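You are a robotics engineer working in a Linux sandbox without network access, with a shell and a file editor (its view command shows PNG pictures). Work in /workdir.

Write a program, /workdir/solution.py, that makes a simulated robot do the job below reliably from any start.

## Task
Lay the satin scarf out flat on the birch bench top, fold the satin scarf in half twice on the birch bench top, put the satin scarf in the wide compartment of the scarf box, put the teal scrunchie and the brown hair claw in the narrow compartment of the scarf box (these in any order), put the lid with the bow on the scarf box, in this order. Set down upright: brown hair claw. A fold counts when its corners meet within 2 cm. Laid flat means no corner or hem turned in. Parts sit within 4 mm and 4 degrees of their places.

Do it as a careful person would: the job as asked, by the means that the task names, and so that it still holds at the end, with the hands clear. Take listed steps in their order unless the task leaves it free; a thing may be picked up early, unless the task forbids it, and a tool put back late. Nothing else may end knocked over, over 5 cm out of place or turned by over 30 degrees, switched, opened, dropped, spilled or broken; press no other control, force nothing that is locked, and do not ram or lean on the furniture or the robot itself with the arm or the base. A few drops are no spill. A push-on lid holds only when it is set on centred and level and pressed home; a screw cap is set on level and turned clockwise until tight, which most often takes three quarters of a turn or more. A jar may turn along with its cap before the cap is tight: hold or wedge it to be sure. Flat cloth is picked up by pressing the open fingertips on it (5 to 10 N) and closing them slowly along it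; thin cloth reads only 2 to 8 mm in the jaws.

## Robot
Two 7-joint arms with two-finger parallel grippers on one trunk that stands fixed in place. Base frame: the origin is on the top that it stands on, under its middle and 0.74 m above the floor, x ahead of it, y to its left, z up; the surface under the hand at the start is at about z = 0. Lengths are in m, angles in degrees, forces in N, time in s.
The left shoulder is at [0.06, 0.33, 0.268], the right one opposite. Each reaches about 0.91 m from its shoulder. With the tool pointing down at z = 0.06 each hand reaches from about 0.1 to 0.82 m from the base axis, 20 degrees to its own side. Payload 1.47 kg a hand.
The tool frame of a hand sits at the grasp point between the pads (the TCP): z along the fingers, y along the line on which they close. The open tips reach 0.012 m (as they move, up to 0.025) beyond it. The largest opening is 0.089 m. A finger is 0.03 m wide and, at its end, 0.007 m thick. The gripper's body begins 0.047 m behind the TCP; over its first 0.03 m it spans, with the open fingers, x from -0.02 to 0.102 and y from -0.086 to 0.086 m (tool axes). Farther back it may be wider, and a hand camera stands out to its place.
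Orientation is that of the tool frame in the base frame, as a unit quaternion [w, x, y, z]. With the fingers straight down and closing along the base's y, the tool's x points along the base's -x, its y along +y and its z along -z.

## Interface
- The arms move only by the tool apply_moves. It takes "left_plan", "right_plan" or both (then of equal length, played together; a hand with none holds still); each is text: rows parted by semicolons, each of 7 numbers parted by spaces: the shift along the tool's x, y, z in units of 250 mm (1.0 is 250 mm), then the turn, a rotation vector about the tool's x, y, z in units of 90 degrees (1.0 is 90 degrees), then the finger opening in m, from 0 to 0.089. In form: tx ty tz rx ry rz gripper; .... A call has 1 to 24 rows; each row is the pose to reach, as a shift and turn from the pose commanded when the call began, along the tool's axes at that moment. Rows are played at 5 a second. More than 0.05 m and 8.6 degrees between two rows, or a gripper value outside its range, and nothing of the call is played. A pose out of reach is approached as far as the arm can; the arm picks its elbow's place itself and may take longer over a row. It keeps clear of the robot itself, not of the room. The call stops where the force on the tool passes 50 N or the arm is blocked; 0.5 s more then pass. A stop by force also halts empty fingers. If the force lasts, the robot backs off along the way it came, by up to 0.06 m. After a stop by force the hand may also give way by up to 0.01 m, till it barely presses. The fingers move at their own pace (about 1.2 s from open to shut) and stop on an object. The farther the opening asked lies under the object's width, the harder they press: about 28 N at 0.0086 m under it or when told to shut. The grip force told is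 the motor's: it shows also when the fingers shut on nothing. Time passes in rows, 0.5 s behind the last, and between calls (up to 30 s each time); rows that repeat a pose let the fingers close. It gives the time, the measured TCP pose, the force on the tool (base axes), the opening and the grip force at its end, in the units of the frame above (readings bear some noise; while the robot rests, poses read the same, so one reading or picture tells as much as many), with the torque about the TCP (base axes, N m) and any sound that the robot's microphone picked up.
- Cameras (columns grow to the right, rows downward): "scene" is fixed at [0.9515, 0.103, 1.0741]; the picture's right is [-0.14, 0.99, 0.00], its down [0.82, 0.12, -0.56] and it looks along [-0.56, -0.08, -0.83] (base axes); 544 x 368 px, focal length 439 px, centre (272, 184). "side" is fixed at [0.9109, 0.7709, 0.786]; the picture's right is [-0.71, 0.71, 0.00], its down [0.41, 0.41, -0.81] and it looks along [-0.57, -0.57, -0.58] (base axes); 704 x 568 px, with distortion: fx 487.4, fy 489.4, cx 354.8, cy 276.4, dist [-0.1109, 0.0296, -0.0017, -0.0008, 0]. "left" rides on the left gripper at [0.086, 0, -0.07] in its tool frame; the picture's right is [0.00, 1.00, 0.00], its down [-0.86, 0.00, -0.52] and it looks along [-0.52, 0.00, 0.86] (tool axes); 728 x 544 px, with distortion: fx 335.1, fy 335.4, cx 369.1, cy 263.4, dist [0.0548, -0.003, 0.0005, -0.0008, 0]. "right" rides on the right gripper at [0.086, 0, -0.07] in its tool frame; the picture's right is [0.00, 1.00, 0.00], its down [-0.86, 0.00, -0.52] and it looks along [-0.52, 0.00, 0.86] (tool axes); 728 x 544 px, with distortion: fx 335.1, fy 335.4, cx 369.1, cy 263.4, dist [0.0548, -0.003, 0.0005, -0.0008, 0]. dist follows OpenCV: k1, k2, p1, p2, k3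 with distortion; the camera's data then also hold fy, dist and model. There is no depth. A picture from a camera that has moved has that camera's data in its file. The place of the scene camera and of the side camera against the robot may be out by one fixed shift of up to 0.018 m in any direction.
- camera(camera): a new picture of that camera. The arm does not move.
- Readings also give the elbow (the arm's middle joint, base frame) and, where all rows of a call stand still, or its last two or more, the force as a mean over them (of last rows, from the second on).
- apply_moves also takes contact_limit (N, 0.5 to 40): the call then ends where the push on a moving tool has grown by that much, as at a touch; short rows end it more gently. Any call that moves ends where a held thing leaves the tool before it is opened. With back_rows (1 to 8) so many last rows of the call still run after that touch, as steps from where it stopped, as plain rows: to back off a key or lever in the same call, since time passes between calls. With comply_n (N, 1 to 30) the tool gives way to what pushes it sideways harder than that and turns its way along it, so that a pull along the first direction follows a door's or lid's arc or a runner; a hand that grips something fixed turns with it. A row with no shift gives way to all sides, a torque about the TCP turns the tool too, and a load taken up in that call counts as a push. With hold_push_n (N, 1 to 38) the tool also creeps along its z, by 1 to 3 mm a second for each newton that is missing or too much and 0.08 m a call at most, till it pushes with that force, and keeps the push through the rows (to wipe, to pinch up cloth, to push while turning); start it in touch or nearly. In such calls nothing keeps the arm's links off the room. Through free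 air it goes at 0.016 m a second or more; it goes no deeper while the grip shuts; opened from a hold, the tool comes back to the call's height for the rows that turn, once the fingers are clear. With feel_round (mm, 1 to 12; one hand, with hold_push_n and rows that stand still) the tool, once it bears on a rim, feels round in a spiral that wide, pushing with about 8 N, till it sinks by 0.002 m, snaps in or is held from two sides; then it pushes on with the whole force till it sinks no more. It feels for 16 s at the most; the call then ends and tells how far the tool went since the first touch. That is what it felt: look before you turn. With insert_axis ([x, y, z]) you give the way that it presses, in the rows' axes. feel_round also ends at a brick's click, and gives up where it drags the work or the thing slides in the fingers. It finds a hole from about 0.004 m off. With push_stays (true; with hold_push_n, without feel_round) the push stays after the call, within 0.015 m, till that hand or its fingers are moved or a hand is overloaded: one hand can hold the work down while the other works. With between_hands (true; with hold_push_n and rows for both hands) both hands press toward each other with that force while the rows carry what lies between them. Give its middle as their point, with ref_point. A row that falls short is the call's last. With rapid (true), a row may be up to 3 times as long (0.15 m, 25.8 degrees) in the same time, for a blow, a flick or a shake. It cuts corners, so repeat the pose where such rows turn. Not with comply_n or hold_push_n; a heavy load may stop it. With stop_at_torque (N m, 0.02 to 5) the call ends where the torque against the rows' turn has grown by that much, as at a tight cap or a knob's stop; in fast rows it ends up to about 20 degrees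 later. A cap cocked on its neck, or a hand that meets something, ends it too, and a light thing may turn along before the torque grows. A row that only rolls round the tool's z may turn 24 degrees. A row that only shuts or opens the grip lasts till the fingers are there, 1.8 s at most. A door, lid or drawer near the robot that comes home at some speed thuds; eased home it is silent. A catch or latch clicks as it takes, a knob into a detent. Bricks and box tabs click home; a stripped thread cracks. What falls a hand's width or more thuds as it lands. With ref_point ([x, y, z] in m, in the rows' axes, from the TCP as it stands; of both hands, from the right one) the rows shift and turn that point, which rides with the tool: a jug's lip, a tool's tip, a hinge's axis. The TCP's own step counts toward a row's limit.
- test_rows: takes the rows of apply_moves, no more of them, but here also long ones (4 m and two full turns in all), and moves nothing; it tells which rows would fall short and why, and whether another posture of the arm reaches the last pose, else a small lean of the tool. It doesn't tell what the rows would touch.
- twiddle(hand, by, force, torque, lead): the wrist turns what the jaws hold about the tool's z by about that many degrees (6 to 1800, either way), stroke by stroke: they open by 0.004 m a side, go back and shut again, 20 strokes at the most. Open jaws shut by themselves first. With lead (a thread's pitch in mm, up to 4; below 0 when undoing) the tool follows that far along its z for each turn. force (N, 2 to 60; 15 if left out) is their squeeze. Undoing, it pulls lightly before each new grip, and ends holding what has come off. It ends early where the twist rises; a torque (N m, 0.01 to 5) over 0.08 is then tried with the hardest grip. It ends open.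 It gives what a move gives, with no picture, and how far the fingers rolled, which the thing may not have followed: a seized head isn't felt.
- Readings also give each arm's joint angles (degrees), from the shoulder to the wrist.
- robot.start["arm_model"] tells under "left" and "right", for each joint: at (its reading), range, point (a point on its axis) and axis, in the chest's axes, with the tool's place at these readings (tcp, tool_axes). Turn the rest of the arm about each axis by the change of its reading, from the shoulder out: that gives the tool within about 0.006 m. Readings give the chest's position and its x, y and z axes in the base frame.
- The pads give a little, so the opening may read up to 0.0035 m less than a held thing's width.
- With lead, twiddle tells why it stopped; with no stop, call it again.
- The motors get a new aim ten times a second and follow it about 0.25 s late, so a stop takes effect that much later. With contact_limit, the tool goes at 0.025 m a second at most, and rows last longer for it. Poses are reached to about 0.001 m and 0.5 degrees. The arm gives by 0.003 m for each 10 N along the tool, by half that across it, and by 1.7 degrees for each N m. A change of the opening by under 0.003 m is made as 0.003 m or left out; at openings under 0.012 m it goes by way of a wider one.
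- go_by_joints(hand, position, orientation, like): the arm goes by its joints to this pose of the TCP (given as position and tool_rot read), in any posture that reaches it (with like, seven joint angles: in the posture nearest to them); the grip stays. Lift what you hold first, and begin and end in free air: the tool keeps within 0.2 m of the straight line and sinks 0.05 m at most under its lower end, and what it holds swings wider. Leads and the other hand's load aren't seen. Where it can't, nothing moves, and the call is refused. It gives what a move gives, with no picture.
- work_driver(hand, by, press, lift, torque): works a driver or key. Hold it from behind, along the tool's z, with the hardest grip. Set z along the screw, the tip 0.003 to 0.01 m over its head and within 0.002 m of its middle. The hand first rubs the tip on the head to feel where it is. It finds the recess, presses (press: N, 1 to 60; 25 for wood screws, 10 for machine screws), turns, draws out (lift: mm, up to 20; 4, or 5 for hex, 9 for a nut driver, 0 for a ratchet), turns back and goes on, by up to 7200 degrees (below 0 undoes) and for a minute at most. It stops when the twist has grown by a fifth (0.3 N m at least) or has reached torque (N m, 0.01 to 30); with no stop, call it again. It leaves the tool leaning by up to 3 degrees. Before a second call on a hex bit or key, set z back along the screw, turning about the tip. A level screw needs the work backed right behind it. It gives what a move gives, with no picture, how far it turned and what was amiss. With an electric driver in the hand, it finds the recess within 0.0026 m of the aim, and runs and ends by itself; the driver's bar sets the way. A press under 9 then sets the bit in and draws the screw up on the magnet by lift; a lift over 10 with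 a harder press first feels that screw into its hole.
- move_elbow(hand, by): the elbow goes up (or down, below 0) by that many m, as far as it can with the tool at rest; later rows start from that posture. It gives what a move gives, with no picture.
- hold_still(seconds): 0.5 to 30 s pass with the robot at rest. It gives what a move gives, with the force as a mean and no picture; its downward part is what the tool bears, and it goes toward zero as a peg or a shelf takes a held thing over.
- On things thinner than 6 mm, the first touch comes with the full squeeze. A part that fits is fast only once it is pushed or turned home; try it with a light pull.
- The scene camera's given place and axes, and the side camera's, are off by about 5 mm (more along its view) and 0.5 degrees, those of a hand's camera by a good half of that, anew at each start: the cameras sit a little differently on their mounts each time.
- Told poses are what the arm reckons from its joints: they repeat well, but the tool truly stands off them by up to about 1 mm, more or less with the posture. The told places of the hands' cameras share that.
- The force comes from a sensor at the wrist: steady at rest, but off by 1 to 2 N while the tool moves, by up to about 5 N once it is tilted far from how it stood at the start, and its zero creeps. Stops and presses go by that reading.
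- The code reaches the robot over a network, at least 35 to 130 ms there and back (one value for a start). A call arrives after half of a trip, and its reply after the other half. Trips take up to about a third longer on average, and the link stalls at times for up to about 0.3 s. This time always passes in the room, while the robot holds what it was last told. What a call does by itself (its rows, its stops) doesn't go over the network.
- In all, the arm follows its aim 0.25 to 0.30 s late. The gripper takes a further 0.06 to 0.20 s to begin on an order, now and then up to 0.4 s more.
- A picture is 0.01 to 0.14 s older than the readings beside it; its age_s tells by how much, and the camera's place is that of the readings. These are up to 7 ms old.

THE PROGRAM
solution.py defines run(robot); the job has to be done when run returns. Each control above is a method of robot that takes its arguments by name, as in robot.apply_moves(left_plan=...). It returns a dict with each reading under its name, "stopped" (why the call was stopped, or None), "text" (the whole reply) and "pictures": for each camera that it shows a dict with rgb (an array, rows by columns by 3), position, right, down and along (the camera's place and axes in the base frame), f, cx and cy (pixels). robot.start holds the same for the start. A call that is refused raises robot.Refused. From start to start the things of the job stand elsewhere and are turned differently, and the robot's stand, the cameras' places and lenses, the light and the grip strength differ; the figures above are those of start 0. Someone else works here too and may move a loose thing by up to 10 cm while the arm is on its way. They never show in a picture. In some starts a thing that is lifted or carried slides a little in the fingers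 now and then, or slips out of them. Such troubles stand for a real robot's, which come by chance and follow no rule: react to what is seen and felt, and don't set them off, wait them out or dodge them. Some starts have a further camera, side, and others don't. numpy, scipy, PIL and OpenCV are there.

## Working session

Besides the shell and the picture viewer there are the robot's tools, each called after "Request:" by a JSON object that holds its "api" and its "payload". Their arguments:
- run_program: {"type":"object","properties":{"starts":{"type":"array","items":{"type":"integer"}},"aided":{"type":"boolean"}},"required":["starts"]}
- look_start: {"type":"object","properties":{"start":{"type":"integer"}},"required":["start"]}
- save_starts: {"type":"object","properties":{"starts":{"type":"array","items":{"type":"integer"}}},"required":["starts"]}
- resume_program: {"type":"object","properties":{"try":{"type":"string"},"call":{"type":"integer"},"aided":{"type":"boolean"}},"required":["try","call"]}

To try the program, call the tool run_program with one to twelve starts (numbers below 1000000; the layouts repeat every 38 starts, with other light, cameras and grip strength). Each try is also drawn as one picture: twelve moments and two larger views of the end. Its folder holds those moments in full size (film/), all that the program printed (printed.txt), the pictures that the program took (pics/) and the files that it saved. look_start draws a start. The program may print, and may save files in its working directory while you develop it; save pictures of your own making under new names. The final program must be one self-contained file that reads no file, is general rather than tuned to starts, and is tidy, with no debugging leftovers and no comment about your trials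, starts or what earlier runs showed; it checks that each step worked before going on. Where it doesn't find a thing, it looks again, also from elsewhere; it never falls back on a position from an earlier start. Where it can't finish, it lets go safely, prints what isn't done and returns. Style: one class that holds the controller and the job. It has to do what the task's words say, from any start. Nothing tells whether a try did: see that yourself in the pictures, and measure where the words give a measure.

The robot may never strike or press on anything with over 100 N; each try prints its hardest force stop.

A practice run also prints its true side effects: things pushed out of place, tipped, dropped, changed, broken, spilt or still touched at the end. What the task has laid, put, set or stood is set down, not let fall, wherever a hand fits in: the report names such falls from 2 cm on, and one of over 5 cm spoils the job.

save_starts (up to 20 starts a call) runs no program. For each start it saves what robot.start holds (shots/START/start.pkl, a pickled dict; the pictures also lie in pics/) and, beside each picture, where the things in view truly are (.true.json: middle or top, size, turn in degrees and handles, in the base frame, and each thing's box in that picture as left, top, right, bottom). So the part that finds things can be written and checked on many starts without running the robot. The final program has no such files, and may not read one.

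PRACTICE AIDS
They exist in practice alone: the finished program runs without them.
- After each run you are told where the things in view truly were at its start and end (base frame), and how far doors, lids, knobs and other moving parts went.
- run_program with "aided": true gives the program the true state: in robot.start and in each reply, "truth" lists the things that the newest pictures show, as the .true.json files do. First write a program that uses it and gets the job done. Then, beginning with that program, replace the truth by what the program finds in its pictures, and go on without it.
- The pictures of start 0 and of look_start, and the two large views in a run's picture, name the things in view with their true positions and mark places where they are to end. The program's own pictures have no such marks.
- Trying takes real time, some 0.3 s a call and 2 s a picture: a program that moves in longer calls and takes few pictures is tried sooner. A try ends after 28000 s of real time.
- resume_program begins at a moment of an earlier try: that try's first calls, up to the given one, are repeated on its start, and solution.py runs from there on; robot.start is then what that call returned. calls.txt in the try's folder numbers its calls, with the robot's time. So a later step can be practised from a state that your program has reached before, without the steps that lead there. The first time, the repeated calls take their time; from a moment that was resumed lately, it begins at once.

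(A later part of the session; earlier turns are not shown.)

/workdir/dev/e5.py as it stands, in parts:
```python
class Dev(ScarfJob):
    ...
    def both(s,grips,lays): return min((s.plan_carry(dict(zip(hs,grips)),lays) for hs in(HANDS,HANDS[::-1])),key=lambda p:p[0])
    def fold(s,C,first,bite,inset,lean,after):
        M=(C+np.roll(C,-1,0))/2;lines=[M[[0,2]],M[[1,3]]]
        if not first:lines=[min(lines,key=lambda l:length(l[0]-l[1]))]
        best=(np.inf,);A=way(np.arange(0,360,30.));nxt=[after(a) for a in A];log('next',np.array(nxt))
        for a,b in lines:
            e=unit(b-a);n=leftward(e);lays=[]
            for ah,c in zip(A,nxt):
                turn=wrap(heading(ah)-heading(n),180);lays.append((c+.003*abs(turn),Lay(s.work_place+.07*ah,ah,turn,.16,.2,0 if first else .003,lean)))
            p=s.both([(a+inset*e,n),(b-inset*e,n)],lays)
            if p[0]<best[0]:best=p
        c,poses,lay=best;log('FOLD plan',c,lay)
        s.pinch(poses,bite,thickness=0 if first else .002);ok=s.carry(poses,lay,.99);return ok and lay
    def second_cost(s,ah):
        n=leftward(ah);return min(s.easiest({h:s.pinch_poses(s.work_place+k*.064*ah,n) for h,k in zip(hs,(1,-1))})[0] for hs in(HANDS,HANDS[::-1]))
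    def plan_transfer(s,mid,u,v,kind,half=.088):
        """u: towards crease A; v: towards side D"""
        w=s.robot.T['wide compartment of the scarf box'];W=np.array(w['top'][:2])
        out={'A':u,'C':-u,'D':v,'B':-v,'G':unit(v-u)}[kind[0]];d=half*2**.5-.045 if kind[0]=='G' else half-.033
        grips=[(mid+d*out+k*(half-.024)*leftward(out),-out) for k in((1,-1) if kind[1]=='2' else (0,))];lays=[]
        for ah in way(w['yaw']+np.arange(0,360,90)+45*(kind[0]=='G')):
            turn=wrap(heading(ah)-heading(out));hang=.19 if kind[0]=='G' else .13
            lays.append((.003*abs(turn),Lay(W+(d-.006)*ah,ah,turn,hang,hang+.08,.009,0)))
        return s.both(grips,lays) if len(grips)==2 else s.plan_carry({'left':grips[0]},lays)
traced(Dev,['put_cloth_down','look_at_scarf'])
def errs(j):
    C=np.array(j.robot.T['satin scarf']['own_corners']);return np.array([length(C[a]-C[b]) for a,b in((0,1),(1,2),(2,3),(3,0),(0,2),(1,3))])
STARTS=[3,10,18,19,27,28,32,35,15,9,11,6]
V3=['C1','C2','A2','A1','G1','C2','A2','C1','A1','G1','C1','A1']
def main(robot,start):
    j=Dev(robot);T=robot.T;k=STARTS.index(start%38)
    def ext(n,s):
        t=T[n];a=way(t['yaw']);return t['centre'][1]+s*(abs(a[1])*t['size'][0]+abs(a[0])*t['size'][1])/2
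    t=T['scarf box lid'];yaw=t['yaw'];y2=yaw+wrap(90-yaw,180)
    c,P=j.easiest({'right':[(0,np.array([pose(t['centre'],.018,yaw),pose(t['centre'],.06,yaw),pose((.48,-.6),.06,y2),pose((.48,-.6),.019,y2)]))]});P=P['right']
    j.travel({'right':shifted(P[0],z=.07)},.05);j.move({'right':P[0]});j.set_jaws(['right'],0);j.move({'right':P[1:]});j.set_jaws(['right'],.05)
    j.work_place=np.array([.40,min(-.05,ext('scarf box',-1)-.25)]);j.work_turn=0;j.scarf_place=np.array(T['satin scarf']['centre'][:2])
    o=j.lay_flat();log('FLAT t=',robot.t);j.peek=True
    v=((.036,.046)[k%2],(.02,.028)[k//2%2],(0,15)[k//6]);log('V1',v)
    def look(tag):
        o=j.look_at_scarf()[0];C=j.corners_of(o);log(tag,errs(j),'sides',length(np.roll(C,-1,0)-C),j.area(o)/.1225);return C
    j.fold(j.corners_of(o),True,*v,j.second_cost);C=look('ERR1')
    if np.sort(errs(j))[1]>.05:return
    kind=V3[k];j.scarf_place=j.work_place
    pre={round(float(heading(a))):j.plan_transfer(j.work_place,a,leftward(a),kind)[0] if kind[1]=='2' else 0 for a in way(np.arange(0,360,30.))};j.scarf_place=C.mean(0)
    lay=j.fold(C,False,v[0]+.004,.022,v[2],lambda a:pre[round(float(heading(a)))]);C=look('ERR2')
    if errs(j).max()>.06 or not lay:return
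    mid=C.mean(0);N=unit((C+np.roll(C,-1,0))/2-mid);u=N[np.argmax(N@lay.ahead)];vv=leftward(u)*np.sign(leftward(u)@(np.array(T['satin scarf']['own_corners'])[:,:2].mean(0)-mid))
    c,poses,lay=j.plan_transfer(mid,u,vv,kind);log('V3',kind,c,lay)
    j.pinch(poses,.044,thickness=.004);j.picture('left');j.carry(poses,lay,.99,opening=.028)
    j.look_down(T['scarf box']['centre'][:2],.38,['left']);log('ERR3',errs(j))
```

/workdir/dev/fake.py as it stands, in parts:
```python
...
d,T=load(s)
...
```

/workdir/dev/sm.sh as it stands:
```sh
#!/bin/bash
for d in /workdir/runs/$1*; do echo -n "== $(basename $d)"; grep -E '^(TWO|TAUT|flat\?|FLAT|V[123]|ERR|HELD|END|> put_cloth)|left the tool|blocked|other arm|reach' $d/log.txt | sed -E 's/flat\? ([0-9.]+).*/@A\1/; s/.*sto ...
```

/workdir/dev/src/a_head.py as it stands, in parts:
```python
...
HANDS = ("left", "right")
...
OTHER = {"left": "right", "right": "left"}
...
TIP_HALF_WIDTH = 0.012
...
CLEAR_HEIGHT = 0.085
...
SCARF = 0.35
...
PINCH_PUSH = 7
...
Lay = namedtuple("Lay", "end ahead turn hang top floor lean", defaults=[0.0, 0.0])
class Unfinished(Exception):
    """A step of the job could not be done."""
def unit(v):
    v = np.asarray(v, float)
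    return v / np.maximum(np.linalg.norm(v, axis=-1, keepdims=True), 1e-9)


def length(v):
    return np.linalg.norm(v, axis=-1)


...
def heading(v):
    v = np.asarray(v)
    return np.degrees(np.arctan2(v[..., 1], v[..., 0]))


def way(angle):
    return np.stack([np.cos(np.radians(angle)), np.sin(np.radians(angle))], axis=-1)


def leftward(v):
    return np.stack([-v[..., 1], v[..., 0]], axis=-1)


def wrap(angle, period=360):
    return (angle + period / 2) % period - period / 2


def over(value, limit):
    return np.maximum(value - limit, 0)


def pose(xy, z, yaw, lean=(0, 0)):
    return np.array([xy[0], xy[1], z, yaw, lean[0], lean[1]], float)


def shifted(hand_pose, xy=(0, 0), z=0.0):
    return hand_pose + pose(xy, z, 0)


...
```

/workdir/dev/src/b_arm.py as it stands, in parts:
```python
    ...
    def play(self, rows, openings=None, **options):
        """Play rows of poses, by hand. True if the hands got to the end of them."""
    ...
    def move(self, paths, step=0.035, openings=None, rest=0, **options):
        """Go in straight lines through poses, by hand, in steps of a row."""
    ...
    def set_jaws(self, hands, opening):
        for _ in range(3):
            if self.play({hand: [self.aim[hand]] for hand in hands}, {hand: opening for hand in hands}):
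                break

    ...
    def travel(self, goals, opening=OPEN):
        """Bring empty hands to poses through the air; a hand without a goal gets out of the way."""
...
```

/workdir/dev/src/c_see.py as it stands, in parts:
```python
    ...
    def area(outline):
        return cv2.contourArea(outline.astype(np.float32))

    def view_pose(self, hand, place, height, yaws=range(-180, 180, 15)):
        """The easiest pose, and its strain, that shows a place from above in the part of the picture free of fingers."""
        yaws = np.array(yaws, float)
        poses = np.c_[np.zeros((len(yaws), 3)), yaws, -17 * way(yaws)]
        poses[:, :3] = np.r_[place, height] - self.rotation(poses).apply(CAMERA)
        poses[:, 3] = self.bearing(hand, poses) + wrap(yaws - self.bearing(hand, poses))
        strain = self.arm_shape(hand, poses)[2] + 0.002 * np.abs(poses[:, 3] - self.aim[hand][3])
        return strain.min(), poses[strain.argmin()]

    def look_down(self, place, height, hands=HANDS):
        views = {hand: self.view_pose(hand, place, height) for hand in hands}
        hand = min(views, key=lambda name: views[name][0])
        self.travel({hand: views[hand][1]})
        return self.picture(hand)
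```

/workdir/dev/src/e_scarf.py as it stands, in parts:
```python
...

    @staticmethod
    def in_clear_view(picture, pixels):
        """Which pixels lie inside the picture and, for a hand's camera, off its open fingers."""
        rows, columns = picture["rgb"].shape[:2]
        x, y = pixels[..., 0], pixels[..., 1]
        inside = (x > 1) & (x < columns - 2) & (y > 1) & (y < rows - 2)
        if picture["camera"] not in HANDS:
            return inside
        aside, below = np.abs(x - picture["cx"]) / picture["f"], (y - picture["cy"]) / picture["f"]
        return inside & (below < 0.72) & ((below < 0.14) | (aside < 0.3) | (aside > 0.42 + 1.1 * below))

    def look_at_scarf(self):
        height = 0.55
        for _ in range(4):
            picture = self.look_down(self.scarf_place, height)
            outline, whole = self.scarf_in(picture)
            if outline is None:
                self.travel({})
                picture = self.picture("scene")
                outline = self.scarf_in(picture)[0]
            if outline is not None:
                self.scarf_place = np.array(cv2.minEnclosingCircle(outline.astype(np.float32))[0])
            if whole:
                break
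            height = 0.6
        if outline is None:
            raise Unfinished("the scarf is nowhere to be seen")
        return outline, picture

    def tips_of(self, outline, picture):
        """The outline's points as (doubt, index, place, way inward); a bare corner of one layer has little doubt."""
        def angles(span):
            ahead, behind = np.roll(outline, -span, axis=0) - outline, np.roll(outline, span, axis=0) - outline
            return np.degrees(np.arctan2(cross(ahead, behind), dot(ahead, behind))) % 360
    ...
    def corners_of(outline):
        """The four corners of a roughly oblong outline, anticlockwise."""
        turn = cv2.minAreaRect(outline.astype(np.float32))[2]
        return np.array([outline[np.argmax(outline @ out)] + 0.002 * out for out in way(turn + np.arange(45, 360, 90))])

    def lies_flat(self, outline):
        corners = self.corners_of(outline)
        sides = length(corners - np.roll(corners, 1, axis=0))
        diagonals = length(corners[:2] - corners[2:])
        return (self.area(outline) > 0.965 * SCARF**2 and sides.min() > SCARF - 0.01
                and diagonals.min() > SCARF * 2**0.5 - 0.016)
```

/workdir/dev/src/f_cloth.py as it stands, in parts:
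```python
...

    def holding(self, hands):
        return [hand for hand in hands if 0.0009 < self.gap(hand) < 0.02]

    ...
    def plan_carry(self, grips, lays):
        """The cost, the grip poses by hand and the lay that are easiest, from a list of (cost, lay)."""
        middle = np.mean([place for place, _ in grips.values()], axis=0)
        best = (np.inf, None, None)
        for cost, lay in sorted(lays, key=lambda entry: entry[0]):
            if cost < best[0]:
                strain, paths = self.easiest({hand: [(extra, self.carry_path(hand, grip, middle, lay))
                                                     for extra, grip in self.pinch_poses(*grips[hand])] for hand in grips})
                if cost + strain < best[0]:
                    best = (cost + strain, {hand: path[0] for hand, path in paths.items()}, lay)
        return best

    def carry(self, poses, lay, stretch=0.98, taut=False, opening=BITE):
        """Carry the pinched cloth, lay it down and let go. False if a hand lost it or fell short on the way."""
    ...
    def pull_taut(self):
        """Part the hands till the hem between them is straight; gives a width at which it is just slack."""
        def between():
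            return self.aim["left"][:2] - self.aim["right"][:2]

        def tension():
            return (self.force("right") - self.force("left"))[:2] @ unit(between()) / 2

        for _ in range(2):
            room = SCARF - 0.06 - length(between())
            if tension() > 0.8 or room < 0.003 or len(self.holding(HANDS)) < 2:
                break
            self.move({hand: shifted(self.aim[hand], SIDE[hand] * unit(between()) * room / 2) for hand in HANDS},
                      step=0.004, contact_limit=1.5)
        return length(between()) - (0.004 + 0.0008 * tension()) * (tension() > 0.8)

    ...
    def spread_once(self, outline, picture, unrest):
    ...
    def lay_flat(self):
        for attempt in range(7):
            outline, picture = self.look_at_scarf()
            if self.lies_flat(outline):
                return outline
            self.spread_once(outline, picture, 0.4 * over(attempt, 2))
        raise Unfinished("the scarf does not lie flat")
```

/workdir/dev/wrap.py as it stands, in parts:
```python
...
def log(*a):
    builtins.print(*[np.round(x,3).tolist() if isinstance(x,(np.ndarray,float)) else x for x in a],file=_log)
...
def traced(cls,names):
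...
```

View /workdir/dev/m.png

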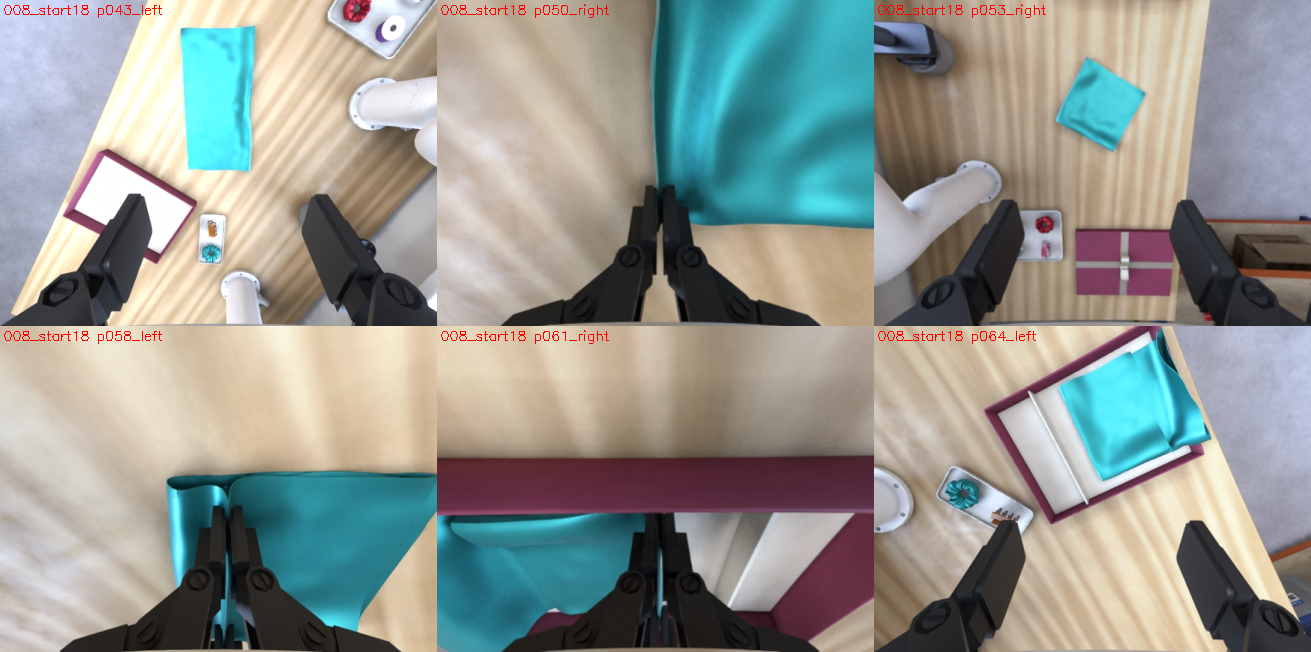

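```bash
cd /workdir/dev && python3 - <<'E'
import re
p='src/f_cloth.py';s=open(p).read()
a=s.index('    @staticmethod\n    def pinch_poses');b=s.index('    def holding')
s=s[:a]+'''    @staticmethod
    def pinch_poses(place, inward, lean_cost=0.06):
        """Poses, with their costs, that pinch at a place; the hand may lean about the line of its jaws."""
        ridge = leftward(inward)
        return [(lean_cost * abs(lean), pose(place - np.sign(lean) * 0.6 * TIP_HALF_WIDTH * ridge,
                                             TIP_HALF_WIDTH * np.sin(np.radians(abs(lean))), heading(ridge), lean * ridge))
                for lean in (0, 9, -9, 18, -18)]

    def pinch(self, poses, bite, tries=1, floor=0.0, sweep=np.zeros(2), push=PINCH_PUSH):
        """Pinch up cloth at the given poses; gives the hands that hold some.

        With a sweep, one finger stays put and pins the cloth while the other goes that way and ploughs it up.
        """
        starts = {hand: shifted(poses[hand], -sweep * bite / 2) for hand in poses}
        self.travel({hand: shifted(starts[hand], z=CLEAR_HEIGHT) for hand in poses}, bite)
        empty = list(poses)
        for attempt in range(tries):
            if attempt:
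                bite += 0.016
                self.set_jaws(empty, bite)
            self.move({hand: [shifted(starts[hand], z=z + floor) for z in (0.015, 0.002)] for hand in empty})
            openings = np.r_[[bite] * 3, np.arange(bite, 0.01, -0.004), [0] * 4]
            rows = {hand: [shifted(self.aim[hand], sweep * (bite - opening) / 2 + 0.0006 * (row % 2) * way(poses[hand][3]))
                           for row, opening in enumerate(openings)] for hand in empty}
            if not self.play(rows, {hand: openings for hand in empty}, hold_push_n=push):
                self.set_jaws(empty, 0.0)
            self.move({hand: shifted(self.aim[hand], z=0.012) for hand in empty}, step=0.006)
            empty = [hand for hand in poses if not self.holding([hand])]
            if not empty:
                break
        return self.holding(poses)

'''+s[b:]
s=s.replace("middle = np.mean([place for place, _ in grips.values()], axis=0)","middle = np.mean([grip[0] for grip in grips.values()], axis=0)")
s=s.replace("step=0.004, contact_limit=1.5","step=0.003, contact_limit=1.5")
s=s.replace('''        for attempt in range(7):
            outline, picture = self.look_at_scarf()
            if self.lies_flat(outline):
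                return outline
            self.spread_once(outline, picture, 0.4 * over(attempt, 2))
        raise Unfinished("the scarf does not lie flat")
''','''        for attempt in itertools.count():
            outline, picture = self.look_at_scarf()
            if self.lies_flat(outline):
                return outline
            if attempt == 10:
                raise Unfinished("the scarf does not lie flat")
            self.spread_once(outline, picture, 0.4 * over(attempt, 2))
''')
open(p,'w').write(s)
p='src/e_scarf.py';s=open(p).read()
s=s.replace('''0.965 * SCARF**2 and sides.min() > SCARF - 0.01
                and diagonals.min() > SCARF * 2**0.5 - 0.016)''','''0.962 * SCARF**2 and sides.min() > SCARF - 0.019
                and diagonals.min() > SCARF * 2**0.5 - 0.026)''')
s=s.replace('''        height = 0.55
''','').replace('''            height = 0.6
''','').replace('self.scarf_place, height)','self.scarf_place, 0.59)')
open(p,'w').write(s)
p='src/c_see.py';s=open(p).read()
s=s.replace('-17 * way(yaws)','-20 * way(yaws)');open(p,'w').write(s)
s=open('e5.py').read()
a=s.index('    def fold(');b=s.index('    def second_cost')
s=s[:a]+'''    def fold(s,C,crease,bite,inset,push,after):
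        first=crease is None
        M=(C+np.roll(C,-1,0))/2;lines=[M[[0,2]],M[[1,3]]]
        if not first:lines=[sorted(min(lines,key=lambda l:length(l[0]-l[1])),key=lambda p:p@crease)]
        best=(np.inf,);A=way(np.arange(0,360,30.));nxt=[after(a) for a in A];log('next',np.array(nxt))
        for a,b in lines:
            e=unit(b-a);n=leftward(e);lays=[]
            for ah,c in zip(A,nxt):
                turn=wrap(heading(ah)-heading(n),180);lays.append((c+.003*abs(turn),Lay(s.work_place+.07*ah,ah,turn,.16,.2,0 if first else .003)))
            p=s.both([(a+inset*e,n,.06 if first else .3),(b-(inset-.004*(not first))*e,n)],lays)
            if p[0]<best[0]:best=p+(a,)
        c,poses,lay,a=best;hem=min(poses,key=lambda h:length(poses[h][:2]-a));log('FOLD plan',c,hem,poses[hem][3:],poses[OTHER[hem]][3:],lay)
        e0=np.sort(errs(s))[:2].sum()
        s.pinch(poses,bite,floor=0 if first else .002,push=push)
        for t in range(0 if first else 3):
            s.move({h:shifted(poses[h],z=.04) for h in HANDS},step=.015);s.picture(hem);e1=np.sort(errs(s))[:2].sum();log('LAYERS',float(e1-e0))
            if e1-e0<.02 or t==2:break
            s.move({h:shifted(poses[h],z=.006) for h in HANDS},step=.015);bite+=.012;s.set_jaws([hem],bite)
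            tr=s.travel;s.travel=lambda *a:None;s.pinch({hem:poses[hem]},bite,floor=.002,push=push+6);s.travel=tr
        ok=s.carry(poses,lay,.99);return ok and lay
'''+s[b:]
s=s.replace("s.pinch_poses(s.work_place+k*.064*ah,n)","s.pinch_poses(s.work_place+k*.064*ah,n,.06 if k>0 else .3)")
a=s.index('    def plan_transfer');b=s.index("traced(Dev")
s=s[:a]+'''    def plan_transfer(s,edge,u,kind,half=.088):
        w=s.robot.T['wide compartment of the scarf box'];W=np.array(w['top'][:2])
        grips=[(edge-.03*u+k*(half-.024)*leftward(u),-u) for k in((1,-1) if kind==2 else (0,))];lays=[]
        for ah in way(w['yaw']+np.arange(0,360,90)):
            turn=wrap(heading(ah)-heading(u));lays.append((.003*abs(turn),Lay(W+.064*ah,ah,turn,.15,.22,.007)))
        return s.both(grips,lays) if len(grips)==2 else s.plan_carry({'left':grips[0]},lays)
'''+s[b:]
a=s.index("    v=((.036")
s=s[:a]+'''    v=((.04,.056)[k//3%2],.026,(7,14,22)[k%3]);log('V2',v)
    def look(tag):
        o=j.look_at_scarf()[0];C=j.corners_of(o);log(tag,errs(j),'sides',length(np.roll(C,-1,0)-C),j.area(o)/.1225);return C
    lay=j.fold(j.corners_of(o),None,.036,.028,7,j.second_cost);C=look('ERR1')
    if np.sort(errs(j))[1]>.05:return
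    kind=2-(k in(1,2,5,6,9));j.scarf_place=j.work_place
    pre={round(float(heading(a))):j.plan_transfer(j.work_place+.088*a,a,kind)[0] for a in way(np.arange(0,360,30.))};j.scarf_place=C.mean(0)
    lay=j.fold(C,lay.ahead,*v,lambda a:pre[round(float(heading(a)))]);C=look('ERR2')
    if errs(j).max()>.06 or not lay:return
    mid=C.mean(0);M=(C+np.roll(C,-1,0))/2;i=np.argmax(M@lay.ahead);u=-leftward(unit(np.roll(C,-1,0)[i]-C[i]))
    c,poses,lay=j.plan_transfer(M[i],u,kind);log('V3',kind,c,lay)
    if c>8: c,poses,lay=j.plan_transfer(M[i],u,1);log('V3',1,c,lay)
    j.pinch(poses,.042,floor=.003,sweep=-u,push=12)
    j.move({h:shifted(poses[h],z=.04) for h in poses},step=.015)
    for h in poses:j.picture(h)
    j.carry(poses,lay,.99,opening=.024)
    j.look_down(T['scarf box']['centre'][:2],.38,['left']);log('ERR3',errs(j))
'''
s=s.replace(";j.peek=True","").replace("V3=['C1','C2','A2','A1','G1','C2','A2','C1','A1','G1','C1','A1']\n","")
open('e6.py','w').write(s)
E
sed -i 's/(TWO|TAUT/(LAYERS|TWO|TAUT/' sm.sh; ./mk.sh e6.py; python3 fake.py 18 | grep -v '^   !' | sed -E 's/array|np.float64//g'
```

```text
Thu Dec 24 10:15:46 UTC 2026
flat? 0.275 [0.193, 0.153, 0.275, 0.151] [0.27, 0.282]
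TWO 180 -85 (4.6, 3, 0.005) (0.5, 0, 0.045)
HELD 2.0/0 2.0/0
TAUT 0.29
flat? 1.0 [0.353, 0.353, 0.353, 0.353] [0.499, 0.499]
FLAT t= 32.8
V2 (0.04, 0.026, 22)
next [1.643, 1.622, 1.54, 1.512, 4.435, 1.867, 1.757, 4.359, 1.54, 1.494, 1.494, 1.502]
FOLD plan 1.938 right [-90.0, 0.0, 0.0] [-90.0, 0.0, 0.0] Lay(end=([ 0.435     , -0.07222983]), ahead=([0.5      , 0.8660254]), turn=(60.0), hang=0.16, top=0.2, floor=0, lean=0.0)
HELD 2.0/0 2.0/0
ERR1 [0.0, 0.0, 0.0, 0.0, 0.0, 0.0] sides [0.179, 0.353, 0.179, 0.353] 0.503
next [0.318, 0.198, 0.078, 0.042, 0.162, 0.168, 0.072, 0.132, 0.078, 0.042, 0.162, 0.438]
FOLD plan 1.59 right [-90.0, 0.0, 0.0] [90.0, 0.0, 0.0] Lay(end=([ 0.33      , -0.13285161]), ahead=([-1.0000000e+00,  1.2246468e-16]), turn=(0.0), hang=0.16, top=0.2, floor=0.003, lean=0.0)
HELD 2.0/0 2.0/0
LAYERS 0.0
ERR2 [0.0, 0.0, 0.0, 0.0, 0.0, 0.0] sides [0.179, 0.179, 0.179, 0.179] 0.253
V3 1 0.192 Lay(end=([0.4481559 , 0.23646441]), ahead=([-0.99756405,  0.06975647]), turn=(-4.0), hang=0.15, top=0.22, floor=0.007, lean=0.0)
HELD 2.0/0
ERR3 [0.0, 0.0, 0.0, 0.0, 0.0, 0.0]
END t=83 wall=1
```

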